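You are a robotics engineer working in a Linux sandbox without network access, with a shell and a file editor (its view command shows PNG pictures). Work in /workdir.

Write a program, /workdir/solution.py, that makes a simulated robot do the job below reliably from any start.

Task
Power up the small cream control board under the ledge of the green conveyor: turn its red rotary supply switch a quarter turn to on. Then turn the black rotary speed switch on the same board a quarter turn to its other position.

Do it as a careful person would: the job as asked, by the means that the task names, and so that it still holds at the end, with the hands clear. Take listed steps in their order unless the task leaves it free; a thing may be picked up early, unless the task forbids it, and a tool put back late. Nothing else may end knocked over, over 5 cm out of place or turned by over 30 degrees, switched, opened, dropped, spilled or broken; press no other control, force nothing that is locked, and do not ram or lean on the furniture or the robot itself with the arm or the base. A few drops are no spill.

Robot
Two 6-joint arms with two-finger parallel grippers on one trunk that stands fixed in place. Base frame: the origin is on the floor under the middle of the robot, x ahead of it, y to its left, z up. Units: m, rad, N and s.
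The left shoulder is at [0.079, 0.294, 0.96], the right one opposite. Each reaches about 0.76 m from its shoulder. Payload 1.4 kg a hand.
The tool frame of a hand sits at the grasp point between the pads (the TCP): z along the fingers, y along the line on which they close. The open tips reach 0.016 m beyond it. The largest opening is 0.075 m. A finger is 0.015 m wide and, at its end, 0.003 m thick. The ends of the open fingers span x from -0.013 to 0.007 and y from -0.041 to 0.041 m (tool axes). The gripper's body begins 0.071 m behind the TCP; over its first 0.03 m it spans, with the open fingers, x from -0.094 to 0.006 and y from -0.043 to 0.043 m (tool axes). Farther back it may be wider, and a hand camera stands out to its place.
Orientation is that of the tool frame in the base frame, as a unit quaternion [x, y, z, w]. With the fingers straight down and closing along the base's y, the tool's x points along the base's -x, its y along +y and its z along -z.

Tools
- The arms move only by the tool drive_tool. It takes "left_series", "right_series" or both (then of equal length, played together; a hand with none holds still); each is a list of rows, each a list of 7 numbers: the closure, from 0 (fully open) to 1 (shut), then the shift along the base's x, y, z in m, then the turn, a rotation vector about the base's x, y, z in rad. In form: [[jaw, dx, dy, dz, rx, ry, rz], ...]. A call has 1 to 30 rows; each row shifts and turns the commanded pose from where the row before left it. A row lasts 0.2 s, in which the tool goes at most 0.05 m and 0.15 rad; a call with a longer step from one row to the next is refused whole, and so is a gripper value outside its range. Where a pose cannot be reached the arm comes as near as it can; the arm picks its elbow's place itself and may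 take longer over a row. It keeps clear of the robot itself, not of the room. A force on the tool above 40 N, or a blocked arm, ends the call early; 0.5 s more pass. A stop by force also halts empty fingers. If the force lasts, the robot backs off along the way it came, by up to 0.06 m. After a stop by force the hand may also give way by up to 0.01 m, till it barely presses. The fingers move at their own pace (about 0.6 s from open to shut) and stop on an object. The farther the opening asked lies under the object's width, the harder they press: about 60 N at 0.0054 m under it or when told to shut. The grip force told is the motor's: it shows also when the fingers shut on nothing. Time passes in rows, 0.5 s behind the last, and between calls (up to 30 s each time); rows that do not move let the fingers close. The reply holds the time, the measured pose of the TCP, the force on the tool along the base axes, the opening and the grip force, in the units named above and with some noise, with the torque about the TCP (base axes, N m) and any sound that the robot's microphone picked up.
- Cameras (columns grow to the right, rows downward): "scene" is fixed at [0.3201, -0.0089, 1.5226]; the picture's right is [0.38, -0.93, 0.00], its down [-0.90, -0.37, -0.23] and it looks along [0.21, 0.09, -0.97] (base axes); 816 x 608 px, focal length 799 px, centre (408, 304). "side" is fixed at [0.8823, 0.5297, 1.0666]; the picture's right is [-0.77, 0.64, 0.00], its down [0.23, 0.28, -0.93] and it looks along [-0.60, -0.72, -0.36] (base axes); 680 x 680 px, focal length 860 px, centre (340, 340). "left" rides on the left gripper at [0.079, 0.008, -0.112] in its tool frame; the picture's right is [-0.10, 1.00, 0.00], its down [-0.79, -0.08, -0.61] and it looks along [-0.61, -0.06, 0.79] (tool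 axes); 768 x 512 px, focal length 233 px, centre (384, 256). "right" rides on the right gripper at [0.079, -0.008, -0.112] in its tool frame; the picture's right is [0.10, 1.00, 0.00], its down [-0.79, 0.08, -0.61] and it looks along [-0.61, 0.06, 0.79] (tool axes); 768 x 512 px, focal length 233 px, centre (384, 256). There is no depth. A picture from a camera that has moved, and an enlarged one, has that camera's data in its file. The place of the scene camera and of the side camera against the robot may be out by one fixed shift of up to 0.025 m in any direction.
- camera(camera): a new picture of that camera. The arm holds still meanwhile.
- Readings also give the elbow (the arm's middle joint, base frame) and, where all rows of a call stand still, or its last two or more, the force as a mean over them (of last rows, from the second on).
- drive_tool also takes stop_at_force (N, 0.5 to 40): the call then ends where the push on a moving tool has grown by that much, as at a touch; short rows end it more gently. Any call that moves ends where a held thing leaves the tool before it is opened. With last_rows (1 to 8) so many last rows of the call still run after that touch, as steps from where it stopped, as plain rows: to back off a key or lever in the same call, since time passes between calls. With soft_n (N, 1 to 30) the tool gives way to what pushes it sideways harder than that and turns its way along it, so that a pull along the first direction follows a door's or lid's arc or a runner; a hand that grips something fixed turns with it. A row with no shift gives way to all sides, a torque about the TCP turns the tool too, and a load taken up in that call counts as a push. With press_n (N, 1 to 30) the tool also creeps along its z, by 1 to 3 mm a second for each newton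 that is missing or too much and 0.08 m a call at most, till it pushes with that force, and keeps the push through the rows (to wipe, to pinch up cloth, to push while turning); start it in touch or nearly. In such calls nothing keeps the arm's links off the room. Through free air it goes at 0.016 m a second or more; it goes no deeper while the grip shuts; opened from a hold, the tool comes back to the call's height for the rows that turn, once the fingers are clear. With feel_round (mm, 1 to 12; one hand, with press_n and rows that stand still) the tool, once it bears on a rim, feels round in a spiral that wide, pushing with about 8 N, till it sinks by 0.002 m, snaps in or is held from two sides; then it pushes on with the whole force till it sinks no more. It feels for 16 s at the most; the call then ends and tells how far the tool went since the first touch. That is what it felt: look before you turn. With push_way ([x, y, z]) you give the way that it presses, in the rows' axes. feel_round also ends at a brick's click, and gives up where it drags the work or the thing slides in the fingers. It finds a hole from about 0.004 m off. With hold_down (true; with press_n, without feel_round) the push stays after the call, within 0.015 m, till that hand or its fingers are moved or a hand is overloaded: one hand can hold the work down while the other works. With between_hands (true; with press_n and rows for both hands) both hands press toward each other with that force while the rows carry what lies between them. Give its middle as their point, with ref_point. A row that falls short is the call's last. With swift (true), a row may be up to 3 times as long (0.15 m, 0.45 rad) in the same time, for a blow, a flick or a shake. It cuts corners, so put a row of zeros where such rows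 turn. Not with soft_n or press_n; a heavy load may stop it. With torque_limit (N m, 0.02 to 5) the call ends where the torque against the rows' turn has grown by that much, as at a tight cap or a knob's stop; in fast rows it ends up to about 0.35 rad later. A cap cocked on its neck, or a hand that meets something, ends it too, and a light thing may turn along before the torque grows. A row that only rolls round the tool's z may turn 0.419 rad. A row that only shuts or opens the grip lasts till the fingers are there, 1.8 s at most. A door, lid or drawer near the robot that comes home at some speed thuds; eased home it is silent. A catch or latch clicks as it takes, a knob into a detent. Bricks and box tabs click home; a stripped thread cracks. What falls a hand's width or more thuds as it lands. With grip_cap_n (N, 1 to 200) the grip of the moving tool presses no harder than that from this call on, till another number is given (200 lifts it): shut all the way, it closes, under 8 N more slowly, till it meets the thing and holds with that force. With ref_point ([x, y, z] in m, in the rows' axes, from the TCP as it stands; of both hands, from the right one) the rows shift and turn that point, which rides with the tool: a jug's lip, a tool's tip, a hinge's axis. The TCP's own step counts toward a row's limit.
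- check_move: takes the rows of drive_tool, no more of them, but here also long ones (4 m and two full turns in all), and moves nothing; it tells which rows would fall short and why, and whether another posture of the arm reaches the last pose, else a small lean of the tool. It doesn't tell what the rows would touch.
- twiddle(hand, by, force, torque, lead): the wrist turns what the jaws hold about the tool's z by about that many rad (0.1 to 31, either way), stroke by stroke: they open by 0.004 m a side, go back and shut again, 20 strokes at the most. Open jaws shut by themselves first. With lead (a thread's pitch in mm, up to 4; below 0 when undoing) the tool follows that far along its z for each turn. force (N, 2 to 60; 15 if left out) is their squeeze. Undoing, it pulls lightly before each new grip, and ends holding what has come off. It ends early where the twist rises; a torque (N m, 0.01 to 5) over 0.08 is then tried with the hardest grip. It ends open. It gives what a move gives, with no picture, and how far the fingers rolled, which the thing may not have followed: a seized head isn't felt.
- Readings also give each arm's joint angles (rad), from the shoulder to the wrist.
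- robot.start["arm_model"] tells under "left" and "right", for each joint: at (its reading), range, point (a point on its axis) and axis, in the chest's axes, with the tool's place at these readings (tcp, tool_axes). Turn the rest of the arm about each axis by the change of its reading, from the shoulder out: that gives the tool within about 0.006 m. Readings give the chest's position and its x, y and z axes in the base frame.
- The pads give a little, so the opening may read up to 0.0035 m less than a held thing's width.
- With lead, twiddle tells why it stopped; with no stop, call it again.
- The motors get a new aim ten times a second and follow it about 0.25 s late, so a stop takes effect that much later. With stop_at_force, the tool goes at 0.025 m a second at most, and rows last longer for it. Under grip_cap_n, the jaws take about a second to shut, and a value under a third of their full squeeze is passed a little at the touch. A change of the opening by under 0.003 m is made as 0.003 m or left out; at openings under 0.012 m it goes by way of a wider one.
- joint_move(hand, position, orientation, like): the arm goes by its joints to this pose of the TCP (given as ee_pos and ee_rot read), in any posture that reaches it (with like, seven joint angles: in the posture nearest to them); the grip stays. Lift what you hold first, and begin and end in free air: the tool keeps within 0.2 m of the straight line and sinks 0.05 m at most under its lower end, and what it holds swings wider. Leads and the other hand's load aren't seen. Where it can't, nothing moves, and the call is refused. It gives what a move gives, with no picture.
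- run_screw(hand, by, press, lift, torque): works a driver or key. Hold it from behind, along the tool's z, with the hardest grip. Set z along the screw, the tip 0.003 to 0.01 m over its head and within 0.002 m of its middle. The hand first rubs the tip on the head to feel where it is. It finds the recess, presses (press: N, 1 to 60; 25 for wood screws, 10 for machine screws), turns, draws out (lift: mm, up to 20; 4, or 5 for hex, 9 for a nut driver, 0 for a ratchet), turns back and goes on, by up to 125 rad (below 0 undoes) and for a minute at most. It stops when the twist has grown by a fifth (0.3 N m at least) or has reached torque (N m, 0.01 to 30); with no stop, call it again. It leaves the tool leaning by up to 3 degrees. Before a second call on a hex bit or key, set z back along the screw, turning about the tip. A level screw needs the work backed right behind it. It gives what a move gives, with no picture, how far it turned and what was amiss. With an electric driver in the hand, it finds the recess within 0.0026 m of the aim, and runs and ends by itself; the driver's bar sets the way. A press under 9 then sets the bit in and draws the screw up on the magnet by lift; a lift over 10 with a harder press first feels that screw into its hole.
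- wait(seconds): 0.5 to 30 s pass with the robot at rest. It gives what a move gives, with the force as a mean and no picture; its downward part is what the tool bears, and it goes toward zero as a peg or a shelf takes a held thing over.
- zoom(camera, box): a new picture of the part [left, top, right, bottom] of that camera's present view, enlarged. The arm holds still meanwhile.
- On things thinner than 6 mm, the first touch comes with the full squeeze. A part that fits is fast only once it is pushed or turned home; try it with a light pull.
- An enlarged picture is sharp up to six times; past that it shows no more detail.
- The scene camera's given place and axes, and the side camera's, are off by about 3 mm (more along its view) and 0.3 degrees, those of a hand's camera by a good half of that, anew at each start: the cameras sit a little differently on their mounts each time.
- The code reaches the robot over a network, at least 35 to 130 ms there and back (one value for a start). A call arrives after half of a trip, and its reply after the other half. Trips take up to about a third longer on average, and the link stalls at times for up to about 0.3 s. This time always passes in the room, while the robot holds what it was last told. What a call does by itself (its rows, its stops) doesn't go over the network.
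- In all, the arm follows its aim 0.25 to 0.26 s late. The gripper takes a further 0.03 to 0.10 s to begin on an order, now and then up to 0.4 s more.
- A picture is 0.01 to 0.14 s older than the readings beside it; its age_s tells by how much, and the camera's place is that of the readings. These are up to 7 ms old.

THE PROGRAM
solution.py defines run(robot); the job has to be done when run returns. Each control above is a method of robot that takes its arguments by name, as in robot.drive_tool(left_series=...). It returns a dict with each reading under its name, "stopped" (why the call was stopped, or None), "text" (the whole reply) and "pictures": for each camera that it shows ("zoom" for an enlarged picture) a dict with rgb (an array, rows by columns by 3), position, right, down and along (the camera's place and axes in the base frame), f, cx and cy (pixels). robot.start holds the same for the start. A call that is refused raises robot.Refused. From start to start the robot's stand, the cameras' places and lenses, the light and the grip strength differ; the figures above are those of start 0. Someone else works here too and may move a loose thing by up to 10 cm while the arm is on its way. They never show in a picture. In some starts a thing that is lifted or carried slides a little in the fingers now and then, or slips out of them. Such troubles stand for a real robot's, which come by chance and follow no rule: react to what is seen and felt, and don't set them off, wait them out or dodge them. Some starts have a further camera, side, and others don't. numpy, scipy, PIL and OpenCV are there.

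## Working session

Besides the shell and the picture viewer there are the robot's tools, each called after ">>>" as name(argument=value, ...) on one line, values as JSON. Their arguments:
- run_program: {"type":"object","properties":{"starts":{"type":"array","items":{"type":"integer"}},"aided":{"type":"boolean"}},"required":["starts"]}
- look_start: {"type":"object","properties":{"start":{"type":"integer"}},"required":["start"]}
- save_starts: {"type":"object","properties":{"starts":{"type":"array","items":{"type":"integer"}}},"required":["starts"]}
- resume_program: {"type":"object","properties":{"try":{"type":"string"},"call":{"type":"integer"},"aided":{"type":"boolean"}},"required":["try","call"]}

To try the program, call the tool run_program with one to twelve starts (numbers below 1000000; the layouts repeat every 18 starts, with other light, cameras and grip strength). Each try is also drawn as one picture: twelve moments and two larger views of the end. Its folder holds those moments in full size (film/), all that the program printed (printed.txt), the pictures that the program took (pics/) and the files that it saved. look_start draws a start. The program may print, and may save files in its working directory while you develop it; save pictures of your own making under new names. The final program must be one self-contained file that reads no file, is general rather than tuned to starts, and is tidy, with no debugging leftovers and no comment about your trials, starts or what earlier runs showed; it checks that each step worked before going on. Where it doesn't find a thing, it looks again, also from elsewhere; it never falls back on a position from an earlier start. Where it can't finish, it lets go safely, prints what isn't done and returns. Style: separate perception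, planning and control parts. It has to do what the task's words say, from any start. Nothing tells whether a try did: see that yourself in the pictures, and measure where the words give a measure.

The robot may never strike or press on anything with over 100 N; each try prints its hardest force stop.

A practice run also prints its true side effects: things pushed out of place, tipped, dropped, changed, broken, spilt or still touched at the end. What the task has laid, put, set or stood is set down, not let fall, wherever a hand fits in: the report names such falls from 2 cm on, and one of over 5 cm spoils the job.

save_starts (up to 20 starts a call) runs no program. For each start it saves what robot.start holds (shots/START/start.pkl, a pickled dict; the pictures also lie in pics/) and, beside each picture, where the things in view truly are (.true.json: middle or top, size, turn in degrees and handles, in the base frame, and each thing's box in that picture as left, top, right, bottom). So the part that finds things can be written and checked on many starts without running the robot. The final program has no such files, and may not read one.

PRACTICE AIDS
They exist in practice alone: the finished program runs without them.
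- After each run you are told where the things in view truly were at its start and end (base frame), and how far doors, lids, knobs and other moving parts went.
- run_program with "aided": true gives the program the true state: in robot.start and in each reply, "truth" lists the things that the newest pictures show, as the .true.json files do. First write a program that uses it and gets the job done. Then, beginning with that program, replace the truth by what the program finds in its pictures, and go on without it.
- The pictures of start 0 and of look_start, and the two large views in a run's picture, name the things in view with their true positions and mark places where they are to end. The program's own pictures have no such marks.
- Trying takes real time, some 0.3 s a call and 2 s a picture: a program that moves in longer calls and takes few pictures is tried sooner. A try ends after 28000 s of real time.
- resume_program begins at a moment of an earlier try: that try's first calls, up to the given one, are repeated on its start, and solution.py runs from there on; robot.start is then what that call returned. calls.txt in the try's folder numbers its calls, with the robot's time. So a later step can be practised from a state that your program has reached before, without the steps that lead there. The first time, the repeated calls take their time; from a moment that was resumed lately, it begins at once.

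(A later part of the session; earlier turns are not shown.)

>>> run_program(starts=[24,25])

```text
start 24: the program ran to its end; ended at 119 s after 85 calls; force stops 0; side effects: none; picture: runs/008_start24/film.png
truly, at the start (base frame, m): right conveyor power switch middle [0.666, 0.104, 0.704], turned to 0.0 degrees (shut 0.0, open 90.0); right conveyor speed switch middle [0.666, -0.088, 0.704], turned to 0.0 degrees (shut 0.0, open 90.0)
truly, at the end (base frame, m): right conveyor power switch middle [0.666, 0.104, 0.704], turned to 90.0 degrees (shut 0.0, open 90.0); right conveyor speed switch middle [0.666, -0.088, 0.704], turned to 0.1 degrees (shut 0.0, open 90.0)
truly, parts that move: right conveyor power switch turns from 0 (shut) to 90 (open) degrees: 0 at the start, 0 to 90 on the way, 90 at the end; right conveyor speed switch turns from 0 (shut) to 90 (open) degrees: 0 at the start, 0 to 89.8 on the way, 0.1 at the end; right conveyor start button slides from 0 (shut) to 4 (open) mm: -0 at the start, -0 to -0 on the way, -0 at the end; right conveyor stop button slides from 0 (shut) to 4 (open) mm: -0 at the start, -0 to -0 on the way, -0 at the end
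-0.9] org=[676.4 103.6 690.1]
66 t=91.9 left n=13 jaw=0.25 d=[-234.6  173.   197.8] w=70.1 F=[-0.6, -2.1, -1.2] T=[0.03, -0.01, 0.03] w=0.0559 g=0.1 stop=None []
67 t=95.1 right n=13 jaw=0.25 d=[ 234.8  173.3 -202.7] w=70.6 F=[-4.0, -1.8, 3.7] T=[0.04, 0.07, 0.01] w=0.0566 g=0.0 stop=None []
   look speed q=0.87 read=['power', 'speed'] knob=89.5 pad=[ 17.6   0.6 125.1] tool=88.8 tilt=[-3.2 -0.5] org=[673.8 112.9 717.2]
69 t=96.6 right n=3 jaw=0.25 d=[ 44.   18.3 -23.9] w=3.3 F=[-1.1, -0.2, 0.1] T=[0.05, 0.02, 0.03] w=0.0566 g=0.1 stop=None []
   look speed q=0.89 read=['power', 'speed'] knob=88.7 pad=[-6.   5.1 76. ] tool=89.7 tilt=[0.4 0.3] org=[673.8 110.6 716.2]
71 t=97.8 right n=2 jaw=0.25 d=[ 22.4  -5.5 -17.6] w=0.5 F=[-3.2, -0.4, 3.2] T=[0.09, -0.08, -0.02] w=0.0566 g=0.0 stop=None []
   look speed q=0.91 read=['power', 'speed'] knob=88.5 pad=[-0.7  1.1 47.7] tool=89.6 tilt=[0.5 0.3] org=[673.9 109.3 715.1]
73 t=100.0 right n=7 jaw=0.25 d=[ 22.3  -0.4 -12.8] w=0.6 F=[-3.7, -1.7, 3.2] T=[0.08, -0.07, -0.03] w=0.0566 g=0.0 stop=None []
   look speed q=0.91 read=['power', 'speed'] knob=88.4 pad=[-1.2  1.7 22.7] tool=89.2 tilt=[-0.2 -0.1] org=[673.6 109.2 713.9]
75 t=102.0 right n=4 jaw=1.00 d=[0. 0. 0.] w=0.0 F=[-6.0, -2.3, 4.3] T=[0.39, 0.18, 0.5] w=0.0108 g=58.8 stop=None []
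76 t=106.4 right n=19 jaw=1.00 d=[0. 0. 0.] w=79.2 F=[-6.4, -2.9, 6.0] T=[0.29, 0.75, 0.29] w=0.0108 g=58.8 stop=None []
   look speed q=0.80 read=[] knob=12.1 pad=[-1.4  1.1 22.2] tool=11.3 tilt=[-0.  -0.3] org=[673.4 109.5 714.2]
78 t=108.0 right n=4 jaw=1.00 d=[0. 0. 0.] w=11.3 F=[-8.4, -4.7, 6.9] T=[0.37, 0.98, 0.39] w=0.011 g=59.2 stop=None ['heard: click']
   look speed q=0.80 read=[] knob=-1.0 pad=[-2.   0.2 22. ] tool=-0.1 tilt=[ 0.4 -0.7] org=[672.1 109.8 715. ]
80 t=110.5 right n=4 jaw=0.25 d=[0. 0. 0.] w=0.0 F=[-1.4, -0.6, 0.4] T=[-0.01, 0.08, 0.01] w=0.0559 g=0.1 stop=None []
81 t=112.2 right n=6 jaw=0.25 d=[-47.   -0.7  24.3] w=0.0 F=[3.2, 1.2, -4.0] T=[-0.08, 0.06, 0.11] w=0.0559 g=0.1 stop=None []
82 t=115.8 right n=15 jaw=0.25 d=[-57.    7.4  43.6] w=92.3 F=[3.1, 2.1, -4.4] T=[-0.01, 0.03, 0.0] w=0.0559 g=0.0 stop=None []
   look speed q=0.92 read=['power', 'speed'] knob=1.1 pad=[  3.2  -1.5 140.3] tool=89.9 tilt=[-0.2 -1.4] org=[673.9 113.7 719.6]
84 t=119.2 right n=13 jaw=0.25 d=[-220.3 -186.6  194.1] w=73.1 F=[-3.5, 0.0, -1.0] T=[-0.04, -0.03, -0.05] w=0.0559 g=0.1 stop=None []
Done: the supply switch is on and the speed switch is in its other position.
cpu 8.3

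start 25: the program ran to its end; ended at 120 s after 79 calls; force stops 0; side effects: none; picture: runs/008_start25/film.png
truly, at the start (base frame, m): right conveyor power switch middle [0.716, 0.154, 0.704], turned to 0.0 degrees (shut 0.0, open 90.0); right conveyor speed switch middle [0.716, -0.038, 0.704], turned to 0.0 degrees (shut 0.0, open 90.0)
truly, at the end (base frame, m): right conveyor power switch middle [0.716, 0.154, 0.704], turned to 90.0 degrees (shut 0.0, open 90.0); right conveyor speed switch middle [0.716, -0.038, 0.704], turned to 0.2 degrees (shut 0.0, open 90.0)
truly, parts that move: right conveyor power switch turns from 0 (shut) to 90 (open) degrees: 0 at the start, 0 to 90 on the way, 90 at the end; right conveyor speed switch turns from 0 (shut) to 90 (open) degrees: 0 at the start, 0 to 89.9 on the way, 0.2 at the end; right conveyor start button slides from 0 (shut) to 4 (open) mm: -0 at the start, -0 to -0 on the way, -0 at the end; right conveyor stop button slides from 0 (shut) to 4 (open) mm: -0 at the start, -0 to -0 on the way, -0 at the end
7  1.4] org=[726.  149.4 699.6]
60 t=91.4 left n=13 jaw=0.25 d=[-256.1  108.5  185.1] w=70.8 F=[0.3, -0.3, -1.7] T=[0.01, -0.02, 0.06] w=0.056 g=0.1 stop=None []
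61 t=95.0 right n=15 jaw=0.25 d=[ 256.4  237.9 -189.9] w=70.5 F=[-3.1, -2.8, 2.4] T=[0.0, 0.06, 0.04] w=0.0556 g=0.0 stop=None []
   look speed q=0.88 read=['power', 'speed'] knob=89.2 pad=[ -8.2   9.5 179.1] tool=89.8 tilt=[1.9 1. ] org=[733.1 149.4 682.7]
63 t=96.8 right n=5 jaw=0.25 d=[ 83.3  -9.1 -62.7] w=2.2 F=[-5.2, -2.8, 3.6] T=[0.06, -0.06, -0.03] w=0.0556 g=0.0 stop=None []
   look speed q=0.88 read=['power', 'speed'] knob=88.8 pad=[-3.6  1.5 77.3] tool=89.4 tilt=[0.5 0.5] org=[736.8 148.3 685.9]
65 t=98.0 right n=2 jaw=0.25 d=[ 24.2  -3.8 -16.5] w=0.8 F=[-11.4, -5.2, 6.5] T=[-0.02, -0.12, 0.02] w=0.0556 g=0.0 stop=None []
   look speed q=0.92 read=['power', 'speed'] knob=88.2 pad=[-0.6 -0.4 46.8] tool=89.0 tilt=[ 0.2 -0.1] org=[737.  148.9 687.2]
67 t=100.1 right n=6 jaw=0.25 d=[ 21.3  -0.8 -12.6] w=0.3 F=[-7.4, -3.9, 4.0] T=[0.05, -0.04, -0.06] w=0.0556 g=0.0 stop=None []
   look speed q=0.91 read=['power', 'speed'] knob=88.9 pad=[ 0.6  0.1 22.3] tool=89.2 tilt=[ 0.2 -0. ] org=[738.1 149.3 688. ]
69 t=102.1 right n=4 jaw=1.00 d=[0. 0. 0.] w=0.0 F=[-4.3, -0.8, 1.7] T=[-0.21, -0.13, -0.34] w=0.011 g=53.8 stop=None []
70 t=106.5 right n=19 jaw=1.00 d=[0. 0. 0.] w=79.3 F=[-0.1, 1.2, 1.6] T=[0.18, 0.51, 0.05] w=0.0108 g=53.6 stop=None []
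   look speed q=0.84 read=[] knob=12.8 pad=[-1.3 -2.3 22.3] tool=10.9 tilt=[-0.   1.6] org=[740.1 151.7 688.3]
72 t=108.1 right n=4 jaw=1.00 d=[0. 0. 0.] w=10.9 F=[-7.4, -2.9, 5.5] T=[0.33, 0.58, 0.2] w=0.011 g=54.4 stop=None ['heard: click']
   look speed q=0.82 read=[] knob=-0.9 pad=[-1.  -3.  21.8] tool=-0.3 tilt=[0.4 1.3] org=[739.  152.2 689.3]
74 t=110.2 right n=4 jaw=0.25 d=[0. 0. 0.] w=0.0 F=[-1.9, -0.9, 2.6] T=[0.04, 0.01, 0.05] w=0.0562 g=0.0 stop=None []
75 t=111.9 right n=6 jaw=0.25 d=[-45.4   0.7  28.1] w=0.0 F=[4.9, 2.9, -3.1] T=[-0.06, 0.06, 0.09] w=0.0562 g=0.1 stop=None []
76 t=115.5 right n=15 jaw=0.25 d=[-51.3  17.   51.2] w=92.2 F=[3.9, 1.9, -3.2] T=[0.0, -0.03, 0.08] w=0.0562 g=0.1 stop=None []
   look speed q=0.86 read=['power', 'speed'] knob=0.0 pad=[ -4.9   9.1 138.6] tool=90.6 tilt=[-0.5 -1.4] org=[733.6 149.6 685.3]
78 t=119.5 right n=16 jaw=0.25 d=[-290.8 -234.1  202.6] w=68.7 F=[-0.5, 0.6, -1.8] T=[-0.02, -0.04, -0.03] w=0.0562 g=0.0 stop=None []
Done: the supply switch is on and the speed switch is in its other position.
cpu 8.0
```

View /workdir/view/side.png

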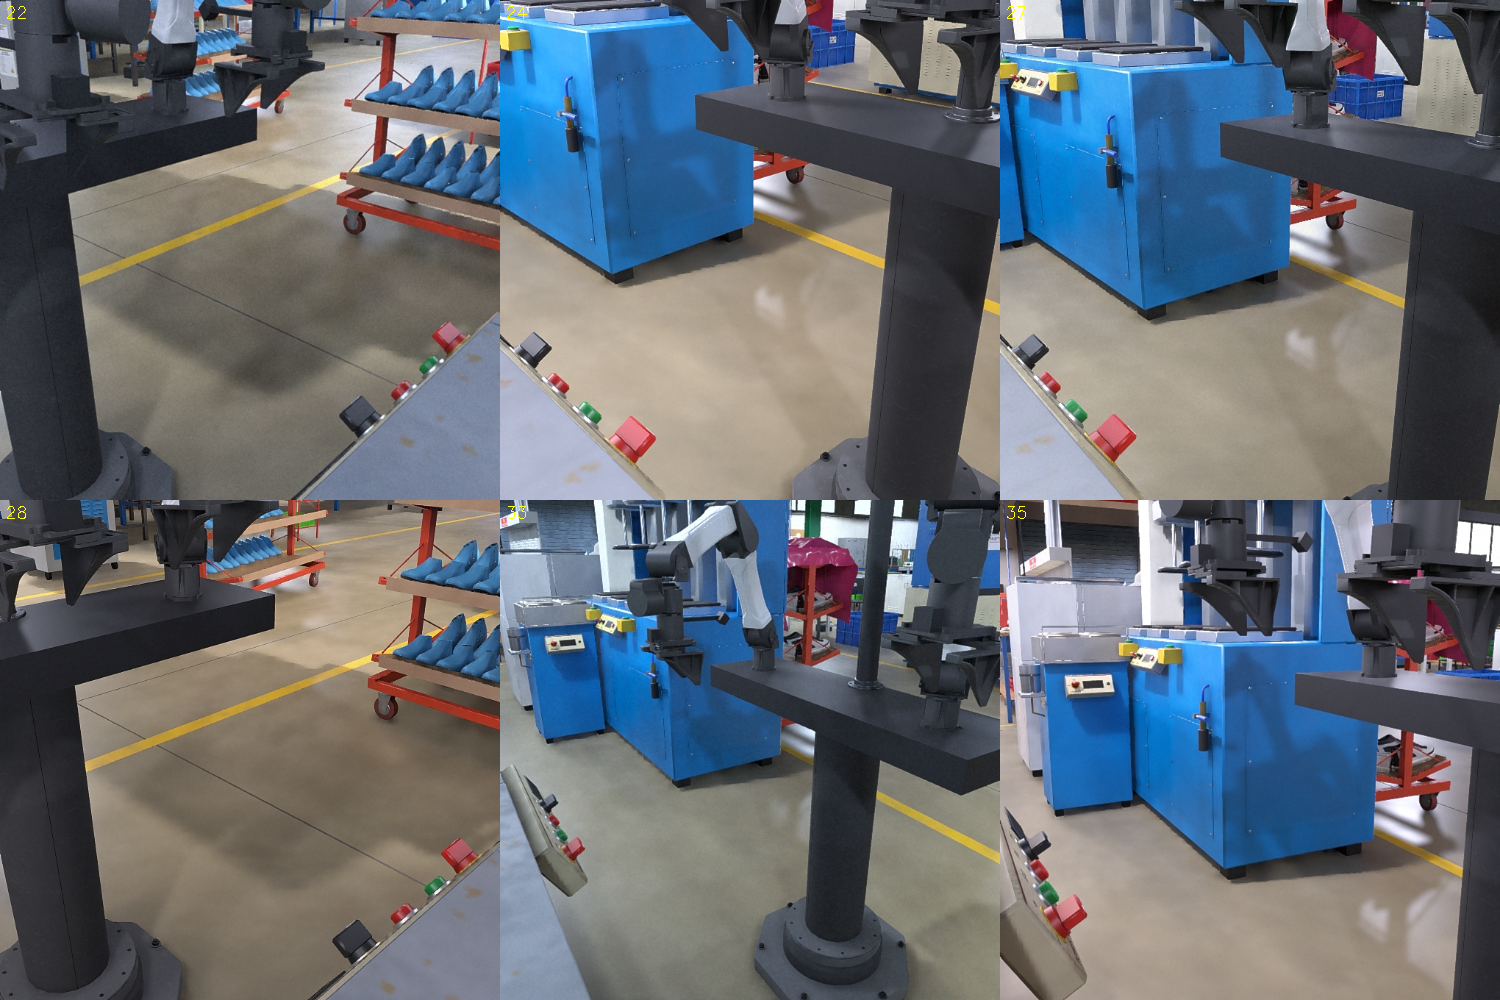

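```bash
cd /workdir && grep SEARCH runs/008_*/printed.txt; grep -v 'TRACE(' core.py > solution.py && python3 -c "import solution" && (python3 -m pyflakes solution.py 2>&1 | head); grep -nE "TRACE|pickle|open\(|print\(|development|trial|start [0-9]" solution.py; awk 'length>120' solution.py | wc -l; wc -l solution.py; sed -n '/^class SwitchTurner/,/def pose_at/p' solution.py
```

```text
runs/008_start24/printed.txt:SEARCH (np.float64(0.97), array([0.676, 0.108, 0.69 ]))
runs/008_start24/printed.txt:SEARCH (np.float64(0.97), array([0.682, 0.107, 0.69 ]))
runs/008_start24/printed.txt:SEARCH (np.float64(0.96), array([0.678, 0.115, 0.719]))
runs/008_start24/printed.txt:SEARCH (np.float64(0.91), array([0.68 , 0.105, 0.711]))
runs/008_start25/printed.txt:SEARCH (np.float64(0.9), array([0.725, 0.15 , 0.697]))
runs/008_start25/printed.txt:SEARCH (np.float64(0.92), array([0.729, 0.154, 0.705]))
runs/008_start25/printed.txt:SEARCH (np.float64(0.87), array([0.73 , 0.145, 0.677]))
runs/008_start25/printed.txt:SEARCH (np.float64(0.83), array([0.735, 0.151, 0.679]))
python3.13: No module named pyflakes
684:            print(f"The {hand.side} hand could not be parked: {problem}.")
699:        print("Done: the supply switch is on and the speed switch is in its other position.")
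704:        print(f"Stopped, because {problem}. Not done: {', '.join(missing) or 'the final check'}.")
0
704 solution.py
class SwitchTurner:
    """Works one switch with one hand.

    The arm's readings are off by an amount that changes with its posture, so the board is kept
    as this hand's camera last saw it: poses planned from that carry the same error.
    """

    def __init__(self, hand, name, board):
        self.hand, self.name, self.board = hand, name, board
        self.angle = None
        self.goal = QUARTER if name == "power" else None

    @property
    def done(self):
        return None not in (self.angle, self.goal) and abs(self.angle - self.goal) < ANGLE_TOLERANCE

    def look(self):
        sighting = sight_board(self.hand.view(), self.board)
        if sighting:
            self.board = sighting.board
        return sighting

    def pose_at(self, height):
```

>>> run_program(starts=[101,202,303,1404,5005,60606,70707,8118,99009,123456,654321,777778])

```text
start 101: the program ran to its end; ended at 59 s after 42 calls; force stops 0; side effects: none; picture: runs/009_start101/film.png
truly, at the start (base frame, m): right conveyor power switch middle [0.716, 0.104, 0.704], turned to 0.0 degrees (shut 0.0, open 90.0); right conveyor speed switch middle [0.716, -0.088, 0.704], turned to 0.0 degrees (shut 0.0, open 90.0)
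truly, at the end (base frame, m): right conveyor power switch middle [0.716, 0.104, 0.704], turned to 90.0 degrees (shut 0.0, open 90.0); right conveyor speed switch middle [0.716, -0.088, 0.704], turned to 90.0 degrees (shut 0.0, open 90.0)
truly, parts that move: right conveyor power switch turns from 0 (shut) to 90 (open) degrees: 0 at the start, 0 to 90 on the way, 90 at the end; right conveyor speed switch turns from 0 (shut) to 90 (open) degrees: 0 at the start, 0 to 90 on the way, 90 at the end; right conveyor start button slides from 0 (shut) to 4 (open) mm: -0 at the start, -0 to -0 on the way, -0 at the end; right conveyor stop button slides from 0 (shut) to 4 (open) mm: -0 at the start, -0 to -0 on the way, -0 at the end
Done: the supply switch is on and the speed switch is in its other position.

start 202: the program ran to its end; ended at 66 s after 44 calls; force stops 0; side effects: none; picture: runs/009_start202/film.png
truly, at the start (base frame, m): right conveyor power switch middle [0.716, 0.154, 0.704], turned to 0.0 degrees (shut 0.0, open 90.0); right conveyor speed switch middle [0.716, -0.038, 0.704], turned to 0.0 degrees (shut 0.0, open 90.0); right conveyor start button middle [0.722, 0.092, 0.7], slid to -0.0 (shut 0.0, open 0.004)
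truly, at the end (base frame, m): right conveyor power switch middle [0.716, 0.154, 0.704], turned to 90.0 degrees (shut 0.0, open 90.0); right conveyor speed switch middle [0.716, -0.038, 0.704], turned to 89.7 degrees (shut 0.0, open 90.0)
truly, parts that move: right conveyor power switch turns from 0 (shut) to 90 (open) degrees: 0 at the start, 0 to 90 on the way, 90 at the end; right conveyor speed switch turns from 0 (shut) to 90 (open) degrees: 0 at the start, 0 to 89.7 on the way, 89.7 at the end; right conveyor start button slides from 0 (shut) to 4 (open) mm: -0 at the start, -0 to -0 on the way, -0 at the end; right conveyor stop button slides from 0 (shut) to 4 (open) mm: -0 at the start, -0 to -0 on the way, -0 at the end
Done: the supply switch is on and the speed switch is in its other position.

start 303: the program ran to its end; ended at 63 s after 40 calls; force stops 0; side effects: none; picture: runs/009_start303/film.png
truly, at the start (base frame, m): right conveyor power switch middle [0.716, 0.104, 0.704], turned to 0.0 degrees (shut 0.0, open 90.0); right conveyor speed switch middle [0.716, -0.088, 0.704], turned to 0.0 degrees (shut 0.0, open 90.0)
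truly, at the end (base frame, m): right conveyor power switch middle [0.716, 0.104, 0.704], turned to 89.8 degrees (shut 0.0, open 90.0); right conveyor speed switch middle [0.716, -0.088, 0.704], turned to 89.7 degrees (shut 0.0, open 90.0)
truly, parts that move: right conveyor power switch turns from 0 (shut) to 90 (open) degrees: 0 at the start, 0 to 89.8 on the way, 89.8 at the end; right conveyor speed switch turns from 0 (shut) to 90 (open) degrees: 0 at the start, 0 to 89.8 on the way, 89.7 at the end; right conveyor start button slides from 0 (shut) to 4 (open) mm: -0 at the start, -0 to -0 on the way, -0 at the end; right conveyor stop button slides from 0 (shut) to 4 (open) mm: -0 at the start, -0 to -0 on the way, -0 at the end
Done: the supply switch is on and the speed switch is in its other position.

start 1404: the program ran to its end; ended at 57 s after 40 calls; force stops 0; side effects: none; picture: runs/009_start1404/film.png
truly, at the start (base frame, m): right conveyor power switch middle [0.666, 0.104, 0.704], turned to 0.0 degrees (shut 0.0, open 90.0); right conveyor speed switch middle [0.666, -0.088, 0.704], turned to 0.0 degrees (shut 0.0, open 90.0); right conveyor start button middle [0.672, 0.042, 0.7], slid to -0.0 (shut 0.0, open 0.004); right conveyor stop button middle [0.672, -0.02, 0.7], slid to -0.0 (shut 0.0, open 0.004)
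truly, at the end (base frame, m): right conveyor power switch middle [0.666, 0.104, 0.704], turned to 90.0 degrees (shut 0.0, open 90.0); right conveyor speed switch middle [0.666, -0.088, 0.704], turned to 90.0 degrees (shut 0.0, open 90.0)
truly, parts that move: right conveyor power switch turns from 0 (shut) to 90 (open) degrees: 0 at the start, 0 to 90 on the way, 90 at the end; right conveyor speed switch turns from 0 (shut) to 90 (open) degrees: 0 at the start, 0 to 90 on the way, 90 at the end; right conveyor start button slides from 0 (shut) to 4 (open) mm: -0 at the start, -0 to -0 on the way, -0 at the end; right conveyor stop button slides from 0 (shut) to 4 (open) mm: -0 at the start, -0 to -0 on the way, -0 at the end
Done: the supply switch is on and the speed switch is in its other position.

start 5005: the program ran to its end; ended at 63 s after 46 calls; force stops 0; side effects: none; picture: runs/009_start5005/film.png
truly, at the start (base frame, m): right conveyor power switch middle [0.716, 0.154, 0.704], turned to 0.0 degrees (shut 0.0, open 90.0); right conveyor speed switch middle [0.716, -0.038, 0.704], turned to 0.0 degrees (shut 0.0, open 90.0)
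truly, at the end (base frame, m): right conveyor power switch middle [0.716, 0.154, 0.704], turned to 90.0 degrees (shut 0.0, open 90.0); right conveyor speed switch middle [0.716, -0.038, 0.704], turned to 89.9 degrees (shut 0.0, open 90.0)
truly, parts that move: right conveyor power switch turns from 0 (shut) to 90 (open) degrees: 0 at the start, 0 to 90 on the way, 90 at the end; right conveyor speed switch turns from 0 (shut) to 90 (open) degrees: 0 at the start, 0 to 89.9 on the way, 89.9 at the end; right conveyor start button slides from 0 (shut) to 4 (open) mm: -0 at the start, -0 to -0 on the way, -0 at the end; right conveyor stop button slides from 0 (shut) to 4 (open) mm: -0 at the start, -0 to -0 on the way, -0 at the end
Done: the supply switch is on and the speed switch is in its other position.

start 60606: the program ran to its end; ended at 59 s after 42 calls; force stops 0; side effects: none; picture: runs/009_start60606/film.png
truly, at the start (base frame, m): right conveyor power switch middle [0.666, 0.104, 0.704], turned to 0.0 degrees (shut 0.0, open 90.0); right conveyor speed switch middle [0.666, -0.088, 0.704], turned to 0.0 degrees (shut 0.0, open 90.0); right conveyor start button middle [0.672, 0.042, 0.7], slid to -0.0 (shut 0.0, open 0.004); right conveyor stop button middle [0.672, -0.02, 0.7], slid to -0.0 (shut 0.0, open 0.004)
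truly, at the end (base frame, m): right conveyor power switch middle [0.666, 0.104, 0.704], turned to 89.9 degrees (shut 0.0, open 90.0); right conveyor speed switch middle [0.666, -0.088, 0.704], turned to 89.8 degrees (shut 0.0, open 90.0)
truly, parts that move: right conveyor power switch turns from 0 (shut) to 90 (open) degrees: 0 at the start, 0 to 89.9 on the way, 89.9 at the end; right conveyor speed switch turns from 0 (shut) to 90 (open) degrees: 0 at the start, 0 to 89.8 on the way, 89.8 at the end; right conveyor start button slides from 0 (shut) to 4 (open) mm: -0 at the start, -0 to -0 on the way, -0 at the end; right conveyor stop button slides from 0 (shut) to 4 (open) mm: -0 at the start, -0 to -0 on the way, -0 at the end
Done: the supply switch is on and the speed switch is in its other position.

start 70707: the program ran to its end; ended at 58 s after 40 calls; force stops 0; side effects: none; picture: runs/009_start70707/film.png
truly, at the start (base frame, m): right conveyor power switch middle [0.666, 0.104, 0.704], turned to 0.0 degrees (shut 0.0, open 90.0); right conveyor speed switch middle [0.666, -0.088, 0.704], turned to 0.0 degrees (shut 0.0, open 90.0); right conveyor stop button middle [0.672, -0.02, 0.7], slid to -0.0 (shut 0.0, open 0.004); right conveyor start button middle [0.672, 0.042, 0.7], slid to -0.0 (shut 0.0, open 0.004)
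truly, at the end (base frame, m): right conveyor power switch middle [0.666, 0.104, 0.704], turned to 90.0 degrees (shut 0.0, open 90.0); right conveyor speed switch middle [0.666, -0.088, 0.704], turned to 90.0 degrees (shut 0.0, open 90.0)
truly, parts that move: right conveyor power switch turns from 0 (shut) to 90 (open) degrees: 0 at the start, 0 to 90 on the way, 90 at the end; right conveyor speed switch turns from 0 (shut) to 90 (open) degrees: 0 at the start, 0 to 90 on the way, 90 at the end; right conveyor stop button slides from 0 (shut) to 4 (open) mm: -0 at the start, -0 to -0 on the way, -0 at the end; right conveyor start button slides from 0 (shut) to 4 (open) mm: -0 at the start, -0 to -0 on the way, -0 at the end
Done: the supply switch is on and the speed switch is in its other position.

start 8118: the program ran to its end; ended at 59 s after 42 calls; force stops 0; side effects: none; picture: runs/009_start8118/film.png
truly, at the start (base frame, m): right conveyor power switch middle [0.666, 0.104, 0.704], turned to 0.0 degrees (shut 0.0, open 90.0); right conveyor speed switch middle [0.666, -0.088, 0.704], turned to 0.0 degrees (shut 0.0, open 90.0); right conveyor stop button middle [0.672, -0.02, 0.7], slid to -0.0 (shut 0.0, open 0.004); right conveyor start button middle [0.672, 0.042, 0.7], slid to -0.0 (shut 0.0, open 0.004)
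truly, at the end (base frame, m): right conveyor power switch middle [0.666, 0.104, 0.704], turned to 90.0 degrees (shut 0.0, open 90.0); right conveyor speed switch middle [0.666, -0.088, 0.704], turned to 90.0 degrees (shut 0.0, open 90.0)
truly, parts that move: right conveyor power switch turns from 0 (shut) to 90 (open) degrees: 0 at the start, 0 to 90 on the way, 90 at the end; right conveyor speed switch turns from 0 (shut) to 90 (open) degrees: 0 at the start, 0 to 90 on the way, 90 at the end; right conveyor stop button slides from 0 (shut) to 4 (open) mm: -0 at the start, -0 to -0 on the way, -0 at the end; right conveyor start button slides from 0 (shut) to 4 (open) mm: -0 at the start, -0 to -0 on the way, -0 at the end
Done: the supply switch is on and the speed switch is in its other position.

start 99009: the program ran to its end; ended at 59 s after 40 calls; force stops 0; side effects: none; picture: runs/009_start99009/film.png
truly, at the start (base frame, m): right conveyor power switch middle [0.666, 0.104, 0.704], turned to 0.0 degrees (shut 0.0, open 90.0); right conveyor speed switch middle [0.666, -0.088, 0.704], turned to 0.0 degrees (shut 0.0, open 90.0); right conveyor start button middle [0.672, 0.042, 0.7], slid to -0.0 (shut 0.0, open 0.004); right conveyor stop button middle [0.672, -0.02, 0.7], slid to -0.0 (shut 0.0, open 0.004)
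truly, at the end (base frame, m): right conveyor power switch middle [0.666, 0.104, 0.704], turned to 90.0 degrees (shut 0.0, open 90.0); right conveyor speed switch middle [0.666, -0.088, 0.704], turned to 90.0 degrees (shut 0.0, open 90.0)
truly, parts that move: right conveyor power switch turns from 0 (shut) to 90 (open) degrees: 0 at the start, 0 to 90 on the way, 90 at the end; right conveyor speed switch turns from 0 (shut) to 90 (open) degrees: 0 at the start, 0 to 90 on the way, 90 at the end; right conveyor start button slides from 0 (shut) to 4 (open) mm: -0 at the start, -0 to -0 on the way, -0 at the end; right conveyor stop button slides from 0 (shut) to 4 (open) mm: -0 at the start, -0 to -0 on the way, -0 at the end
Done: the supply switch is on and the speed switch is in its other position.

start 123456: the program ran to its end; ended at 60 s after 42 calls; force stops 0; side effects: none; picture: runs/009_start123456/film.png
truly, at the start (base frame, m): right conveyor power switch middle [0.716, 0.154, 0.704], turned to 0.0 degrees (shut 0.0, open 90.0); right conveyor speed switch middle [0.716, -0.038, 0.704], turned to 0.0 degrees (shut 0.0, open 90.0); right conveyor stop button middle [0.722, 0.03, 0.7], slid to -0.0 (shut 0.0, open 0.004); right conveyor start button middle [0.722, 0.092, 0.7], slid to -0.0 (shut 0.0, open 0.004)
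truly, at the end (base frame, m): right conveyor power switch middle [0.716, 0.154, 0.704], turned to 90.0 degrees (shut 0.0, open 90.0); right conveyor speed switch middle [0.716, -0.038, 0.704], turned to 90.0 degrees (shut 0.0, open 90.0)
truly, parts that move: right conveyor power switch turns from 0 (shut) to 90 (open) degrees: 0 at the start, 0 to 90 on the way, 90 at the end; right conveyor speed switch turns from 0 (shut) to 90 (open) degrees: 0 at the start, 0 to 90 on the way, 90 at the end; right conveyor stop button slides from 0 (shut) to 4 (open) mm: -0 at the start, -0 to -0 on the way, -0 at the end; right conveyor start button slides from 0 (shut) to 4 (open) mm: -0 at the start, -0 to -0 on the way, -0 at the end
Done: the supply switch is on and the speed switch is in its other position.

start 654321: the program ran to its end; ended at 58 s after 42 calls; force stops 0; side effects: none; picture: runs/009_start654321/film.png
truly, at the start (base frame, m): right conveyor power switch middle [0.666, 0.104, 0.704], turned to 0.0 degrees (shut 0.0, open 90.0); right conveyor speed switch middle [0.666, -0.088, 0.704], turned to 0.0 degrees (shut 0.0, open 90.0); right conveyor start button middle [0.672, 0.042, 0.7], slid to -0.0 (shut 0.0, open 0.004); right conveyor stop button middle [0.672, -0.02, 0.7], slid to -0.0 (shut 0.0, open 0.004)
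truly, at the end (base frame, m): right conveyor power switch middle [0.666, 0.104, 0.704], turned to 90.0 degrees (shut 0.0, open 90.0); right conveyor speed switch middle [0.666, -0.088, 0.704], turned to 90.0 degrees (shut 0.0, open 90.0)
truly, parts that move: right conveyor power switch turns from 0 (shut) to 90 (open) degrees: 0 at the start, 0 to 90 on the way, 90 at the end; right conveyor speed switch turns from 0 (shut) to 90 (open) degrees: 0 at the start, 0 to 90 on the way, 90 at the end; right conveyor start button slides from 0 (shut) to 4 (open) mm: -0 at the start, -0 to -0 on the way, -0 at the end; right conveyor stop button slides from 0 (shut) to 4 (open) mm: -0 at the start, -0 to -0 on the way, -0 at the end
Done: the supply switch is on and the speed switch is in its other position.

start 777778: the program ran to its end; ended at 62 s after 40 calls; force stops 0; side effects: none; picture: runs/009_start777778/film.png
truly, at the start (base frame, m): right conveyor power switch middle [0.716, 0.104, 0.704], turned to 0.0 degrees (shut 0.0, open 90.0); right conveyor speed switch middle [0.716, -0.088, 0.704], turned to 0.0 degrees (shut 0.0, open 90.0)
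truly, at the end (base frame, m): right conveyor power switch middle [0.716, 0.104, 0.704], turned to 90.0 degrees (shut 0.0, open 90.0); right conveyor speed switch middle [0.716, -0.088, 0.704], turned to 89.8 degrees (shut 0.0, open 90.0)
truly, parts that move: right conveyor power switch turns from 0 (shut) to 90 (open) degrees: 0 at the start, 0 to 90 on the way, 90 at the end; right conveyor speed switch turns from 0 (shut) to 90 (open) degrees: 0 at the start, 0 to 89.8 on the way, 89.8 at the end; right conveyor start button slides from 0 (shut) to 4 (open) mm: -0 at the start, -0 to -0 on the way, -0 at the end; right conveyor stop button slides from 0 (shut) to 4 (open) mm: -0 at the start, -0 to -0 on the way, -0 at the end
Done: the supply switch is on and the speed switch is in its other position.
```

View /workdir/runs/009_start202/film.png

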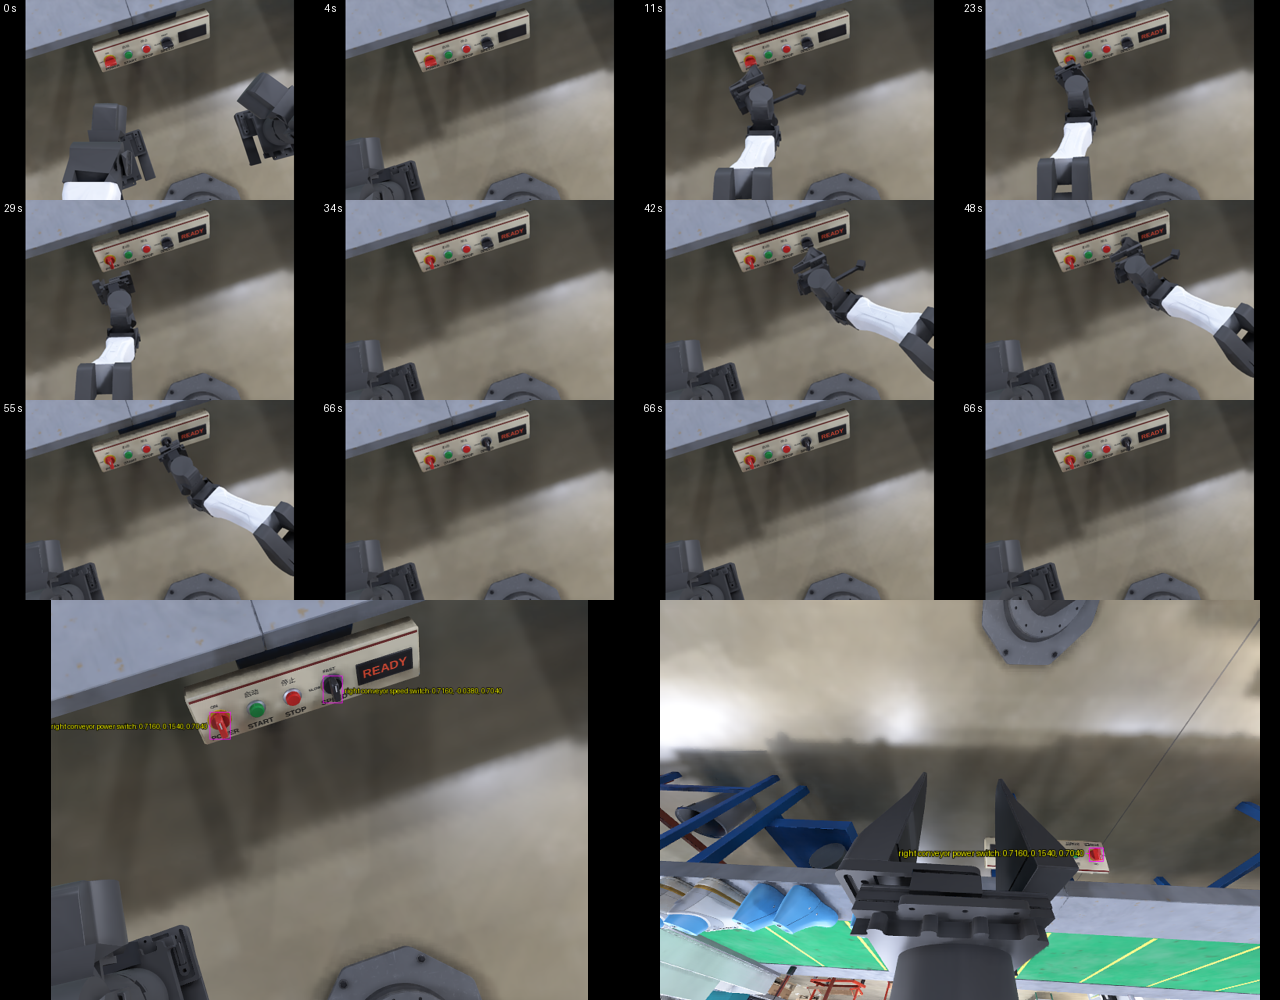

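>>> run_program(starts=[311,4127,5843,16759,27680,38591,149402,250313,361225,472137,583049,894956])

```text
start 311: the program ran to its end; ended at 64 s after 40 calls; force stops 0; side effects: none; picture: runs/010_start311/film.png
truly, at the start (base frame, m): right conveyor power switch middle [0.716, 0.104, 0.704], turned to 0.0 degrees (shut 0.0, open 90.0); right conveyor speed switch middle [0.716, -0.088, 0.704], turned to 0.0 degrees (shut 0.0, open 90.0); right conveyor stop button middle [0.722, -0.02, 0.7], slid to -0.0 (shut 0.0, open 0.004); right conveyor start button middle [0.722, 0.042, 0.7], slid to -0.0 (shut 0.0, open 0.004)
truly, at the end (base frame, m): right conveyor power switch middle [0.716, 0.104, 0.704], turned to 90.0 degrees (shut 0.0, open 90.0); right conveyor speed switch middle [0.716, -0.088, 0.704], turned to 90.0 degrees (shut 0.0, open 90.0)
truly, parts that move: right conveyor power switch turns from 0 (shut) to 90 (open) degrees: 0 at the start, 0 to 90 on the way, 90 at the end; right conveyor speed switch turns from 0 (shut) to 90 (open) degrees: 0 at the start, 0 to 90 on the way, 90 at the end; right conveyor stop button slides from 0 (shut) to 4 (open) mm: -0 at the start, -0 to -0 on the way, -0 at the end; right conveyor start button slides from 0 (shut) to 4 (open) mm: -0 at the start, -0 to -0 on the way, -0 at the end
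Done: the supply switch is on and the speed switch is in its other position.

start 4127: the program ran to its end; ended at 61 s after 40 calls; force stops 0; side effects: none; picture: runs/010_start4127/film.png
truly, at the start (base frame, m): right conveyor power switch middle [0.716, 0.104, 0.704], turned to 0.0 degrees (shut 0.0, open 90.0); right conveyor speed switch middle [0.716, -0.088, 0.704], turned to 0.0 degrees (shut 0.0, open 90.0)
truly, at the end (base frame, m): right conveyor power switch middle [0.716, 0.104, 0.704], turned to 90.0 degrees (shut 0.0, open 90.0); right conveyor speed switch middle [0.716, -0.088, 0.704], turned to 89.9 degrees (shut 0.0, open 90.0)
truly, parts that move: right conveyor power switch turns from 0 (shut) to 90 (open) degrees: 0 at the start, 0 to 90 on the way, 90 at the end; right conveyor speed switch turns from 0 (shut) to 90 (open) degrees: 0 at the start, 0 to 89.9 on the way, 89.9 at the end; right conveyor start button slides from 0 (shut) to 4 (open) mm: -0 at the start, -0 to -0 on the way, -0 at the end; right conveyor stop button slides from 0 (shut) to 4 (open) mm: -0 at the start, -0 to -0 on the way, -0 at the end
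Done: the supply switch is on and the speed switch is in its other position.

start 5843: the program ran to its end; ended at 63 s after 42 calls; force stops 0; side effects: none; picture: runs/010_start5843/film.png
truly, at the start (base frame, m): right conveyor power switch middle [0.716, 0.104, 0.704], turned to 0.0 degrees (shut 0.0, open 90.0); right conveyor speed switch middle [0.716, -0.088, 0.704], turned to 0.0 degrees (shut 0.0, open 90.0)
truly, at the end (base frame, m): right conveyor power switch middle [0.716, 0.104, 0.704], turned to 90.0 degrees (shut 0.0, open 90.0); right conveyor speed switch middle [0.716, -0.088, 0.704], turned to 90.0 degrees (shut 0.0, open 90.0)
truly, parts that move: right conveyor power switch turns from 0 (shut) to 90 (open) degrees: 0 at the start, 0 to 90 on the way, 90 at the end; right conveyor speed switch turns from 0 (shut) to 90 (open) degrees: 0 at the start, 0 to 90 on the way, 90 at the end; right conveyor start button slides from 0 (shut) to 4 (open) mm: -0 at the start, -0 to -0 on the way, -0 at the end; right conveyor stop button slides from 0 (shut) to 4 (open) mm: -0 at the start, -0 to -0 on the way, -0 at the end
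Done: the supply switch is on and the speed switch is in its other position.

start 16759: the program ran to its end; ended at 63 s after 44 calls; force stops 0; side effects: none; picture: runs/010_start16759/film.png
truly, at the start (base frame, m): right conveyor power switch middle [0.716, 0.154, 0.704], turned to 0.0 degrees (shut 0.0, open 90.0); right conveyor speed switch middle [0.716, -0.038, 0.704], turned to 0.0 degrees (shut 0.0, open 90.0); right conveyor stop button middle [0.722, 0.03, 0.7], slid to -0.0 (shut 0.0, open 0.004); right conveyor start button middle [0.722, 0.092, 0.7], slid to -0.0 (shut 0.0, open 0.004)
truly, at the end (base frame, m): right conveyor power switch middle [0.716, 0.154, 0.704], turned to 90.0 degrees (shut 0.0, open 90.0); right conveyor speed switch middle [0.716, -0.038, 0.704], turned to 90.0 degrees (shut 0.0, open 90.0)
truly, parts that move: right conveyor power switch turns from 0 (shut) to 90 (open) degrees: 0 at the start, 0 to 90 on the way, 90 at the end; right conveyor speed switch turns from 0 (shut) to 90 (open) degrees: 0 at the start, 0 to 90 on the way, 90 at the end; right conveyor stop button slides from 0 (shut) to 4 (open) mm: -0 at the start, -0 to -0 on the way, -0 at the end; right conveyor start button slides from 0 (shut) to 4 (open) mm: -0 at the start, -0 to -0 on the way, -0 at the end
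Done: the supply switch is on and the speed switch is in its other position.

start 27680: the program ran to its end; ended at 59 s after 40 calls; force stops 0; side effects: none; picture: runs/010_start27680/film.png
truly, at the start (base frame, m): right conveyor power switch middle [0.716, 0.104, 0.704], turned to 0.0 degrees (shut 0.0, open 90.0); right conveyor speed switch middle [0.716, -0.088, 0.704], turned to 0.0 degrees (shut 0.0, open 90.0)
truly, at the end (base frame, m): right conveyor power switch middle [0.716, 0.104, 0.704], turned to 90.0 degrees (shut 0.0, open 90.0); right conveyor speed switch middle [0.716, -0.088, 0.704], turned to 90.0 degrees (shut 0.0, open 90.0)
truly, parts that move: right conveyor power switch turns from 0 (shut) to 90 (open) degrees: 0 at the start, 0 to 90 on the way, 90 at the end; right conveyor speed switch turns from 0 (shut) to 90 (open) degrees: 0 at the start, 0 to 90 on the way, 90 at the end; right conveyor start button slides from 0 (shut) to 4 (open) mm: -0 at the start, -0 to -0 on the way, -0 at the end; right conveyor stop button slides from 0 (shut) to 4 (open) mm: -0 at the start, -0 to -0 on the way, -0 at the end
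Done: the supply switch is on and the speed switch is in its other position.

start 38591: the program ran to its end; ended at 60 s after 42 calls; force stops 0; side effects: none; picture: runs/010_start38591/film.png
truly, at the start (base frame, m): right conveyor power switch middle [0.716, 0.104, 0.704], turned to 0.0 degrees (shut 0.0, open 90.0); right conveyor speed switch middle [0.716, -0.088, 0.704], turned to 0.0 degrees (shut 0.0, open 90.0)
truly, at the end (base frame, m): right conveyor power switch middle [0.716, 0.104, 0.704], turned to 90.0 degrees (shut 0.0, open 90.0); right conveyor speed switch middle [0.716, -0.088, 0.704], turned to 90.0 degrees (shut 0.0, open 90.0)
truly, parts that move: right conveyor power switch turns from 0 (shut) to 90 (open) degrees: 0 at the start, 0 to 90 on the way, 90 at the end; right conveyor speed switch turns from 0 (shut) to 90 (open) degrees: 0 at the start, 0 to 90 on the way, 90 at the end; right conveyor start button slides from 0 (shut) to 4 (open) mm: -0 at the start, -0 to -0 on the way, -0 at the end; right conveyor stop button slides from 0 (shut) to 4 (open) mm: -0 at the start, -0 to -0 on the way, -0 at the end
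Done: the supply switch is on and the speed switch is in its other position.

start 149402: the program ran to its end; ended at 61 s after 42 calls; force stops 0; side effects: none; picture: runs/010_start149402/film.png
truly, at the start (base frame, m): right conveyor power switch middle [0.716, 0.104, 0.704], turned to 0.0 degrees (shut 0.0, open 90.0); right conveyor speed switch middle [0.716, -0.088, 0.704], turned to 0.0 degrees (shut 0.0, open 90.0); right conveyor start button middle [0.722, 0.042, 0.7], slid to -0.0 (shut 0.0, open 0.004); right conveyor stop button middle [0.722, -0.02, 0.7], slid to -0.0 (shut 0.0, open 0.004)
truly, at the end (base frame, m): right conveyor power switch middle [0.716, 0.104, 0.704], turned to 90.0 degrees (shut 0.0, open 90.0); right conveyor speed switch middle [0.716, -0.088, 0.704], turned to 89.9 degrees (shut 0.0, open 90.0)
truly, parts that move: right conveyor power switch turns from 0 (shut) to 90 (open) degrees: 0 at the start, 0 to 90 on the way, 90 at the end; right conveyor speed switch turns from 0 (shut) to 90 (open) degrees: 0 at the start, 0 to 89.9 on the way, 89.9 at the end; right conveyor start button slides from 0 (shut) to 4 (open) mm: -0 at the start, -0 to -0 on the way, -0 at the end; right conveyor stop button slides from 0 (shut) to 4 (open) mm: -0 at the start, -0 to -0 on the way, -0 at the end
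Done: the supply switch is on and the speed switch is in its other position.

start 250313: the program ran to its end; ended at 61 s after 42 calls; force stops 0; side effects: none; picture: runs/010_start250313/film.png
truly, at the start (base frame, m): right conveyor power switch middle [0.716, 0.104, 0.704], turned to 0.0 degrees (shut 0.0, open 90.0); right conveyor speed switch middle [0.716, -0.088, 0.704], turned to 0.0 degrees (shut 0.0, open 90.0)
truly, at the end (base frame, m): right conveyor power switch middle [0.716, 0.104, 0.704], turned to 90.0 degrees (shut 0.0, open 90.0); right conveyor speed switch middle [0.716, -0.088, 0.704], turned to 90.0 degrees (shut 0.0, open 90.0)
truly, parts that move: right conveyor power switch turns from 0 (shut) to 90 (open) degrees: 0 at the start, 0 to 90 on the way, 90 at the end; right conveyor speed switch turns from 0 (shut) to 90 (open) degrees: 0 at the start, 0 to 90 on the way, 90 at the end; right conveyor start button slides from 0 (shut) to 4 (open) mm: -0 at the start, -0 to -0 on the way, -0 at the end; right conveyor stop button slides from 0 (shut) to 4 (open) mm: -0 at the start, -0 to -0 on the way, -0 at the end
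Done: the supply switch is on and the speed switch is in its other position.

start 361225: the program ran to its end; ended at 67 s after 46 calls; force stops 0; side effects: none; picture: runs/010_start361225/film.png
truly, at the start (base frame, m): right conveyor power switch middle [0.716, 0.154, 0.704], turned to 0.0 degrees (shut 0.0, open 90.0); right conveyor speed switch middle [0.716, -0.038, 0.704], turned to 0.0 degrees (shut 0.0, open 90.0); right conveyor start button middle [0.722, 0.092, 0.7], slid to -0.0 (shut 0.0, open 0.004)
truly, at the end (base frame, m): right conveyor power switch middle [0.716, 0.154, 0.704], turned to 90.0 degrees (shut 0.0, open 90.0); right conveyor speed switch middle [0.716, -0.038, 0.704], turned to 89.8 degrees (shut 0.0, open 90.0)
truly, parts that move: right conveyor power switch turns from 0 (shut) to 90 (open) degrees: 0 at the start, 0 to 90 on the way, 90 at the end; right conveyor speed switch turns from 0 (shut) to 90 (open) degrees: 0 at the start, 0 to 89.8 on the way, 89.8 at the end; right conveyor start button slides from 0 (shut) to 4 (open) mm: -0 at the start, -0 to -0 on the way, -0 at the end; right conveyor stop button slides from 0 (shut) to 4 (open) mm: -0 at the start, -0 to -0 on the way, -0 at the end
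Done: the supply switch is on and the speed switch is in its other position.

start 472137: the program ran to its end; ended at 61 s after 42 calls; force stops 0; side effects: none; picture: runs/010_start472137/film.png
truly, at the start (base frame, m): right conveyor power switch middle [0.716, 0.104, 0.704], turned to 0.0 degrees (shut 0.0, open 90.0); right conveyor speed switch middle [0.716, -0.088, 0.704], turned to 0.0 degrees (shut 0.0, open 90.0)
truly, at the end (base frame, m): right conveyor power switch middle [0.716, 0.104, 0.704], turned to 90.0 degrees (shut 0.0, open 90.0); right conveyor speed switch middle [0.716, -0.088, 0.704], turned to 89.9 degrees (shut 0.0, open 90.0)
truly, parts that move: right conveyor power switch turns from 0 (shut) to 90 (open) degrees: 0 at the start, 0 to 90 on the way, 90 at the end; right conveyor speed switch turns from 0 (shut) to 90 (open) degrees: 0 at the start, 0 to 89.9 on the way, 89.9 at the end; right conveyor start button slides from 0 (shut) to 4 (open) mm: -0 at the start, -0 to -0 on the way, -0 at the end; right conveyor stop button slides from 0 (shut) to 4 (open) mm: -0 at the start, -0 to -0 on the way, -0 at the end
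Done: the supply switch is on and the speed switch is in its other position.

start 583049: the program ran to its end; ended at 59 s after 40 calls; force stops 0; side effects: none; picture: runs/010_start583049/film.png
truly, at the start (base frame, m): right conveyor power switch middle [0.716, 0.104, 0.704], turned to 0.0 degrees (shut 0.0, open 90.0); right conveyor speed switch middle [0.716, -0.088, 0.704], turned to 0.0 degrees (shut 0.0, open 90.0); right conveyor stop button middle [0.722, -0.02, 0.7], slid to -0.0 (shut 0.0, open 0.004)
truly, at the end (base frame, m): right conveyor power switch middle [0.716, 0.104, 0.704], turned to 90.0 degrees (shut 0.0, open 90.0); right conveyor speed switch middle [0.716, -0.088, 0.704], turned to 90.0 degrees (shut 0.0, open 90.0)
truly, parts that move: right conveyor power switch turns from 0 (shut) to 90 (open) degrees: 0 at the start, 0 to 90 on the way, 90 at the end; right conveyor speed switch turns from 0 (shut) to 90 (open) degrees: 0 at the start, 0 to 90 on the way, 90 at the end; right conveyor stop button slides from 0 (shut) to 4 (open) mm: -0 at the start, -0 to -0 on the way, -0 at the end; right conveyor start button slides from 0 (shut) to 4 (open) mm: -0 at the start, -0 to -0 on the way, -0 at the end
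Done: the supply switch is on and the speed switch is in its other position.

start 894956: the program ran to its end; ended at 64 s after 46 calls; force stops 0; side effects: none; picture: runs/010_start894956/film.png
truly, at the start (base frame, m): right conveyor power switch middle [0.716, 0.104, 0.704], turned to 0.0 degrees (shut 0.0, open 90.0); right conveyor speed switch middle [0.716, -0.088, 0.704], turned to 0.0 degrees (shut 0.0, open 90.0)
truly, at the end (base frame, m): right conveyor power switch middle [0.716, 0.104, 0.704], turned to 90.0 degrees (shut 0.0, open 90.0); right conveyor speed switch middle [0.716, -0.088, 0.704], turned to 89.9 degrees (shut 0.0, open 90.0)
truly, parts that move: right conveyor power switch turns from 0 (shut) to 90 (open) degrees: 0 at the start, 0 to 90 on the way, 90 at the end; right conveyor speed switch turns from 0 (shut) to 90 (open) degrees: 0 at the start, 0 to 89.9 on the way, 89.9 at the end; right conveyor start button slides from 0 (shut) to 4 (open) mm: -0 at the start, -0 to -0 on the way, -0 at the end; right conveyor stop button slides from 0 (shut) to 4 (open) mm: -0 at the start, -0 to -0 on the way, -0 at the end
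Done: the supply switch is on and the speed switch is in its other position.
```

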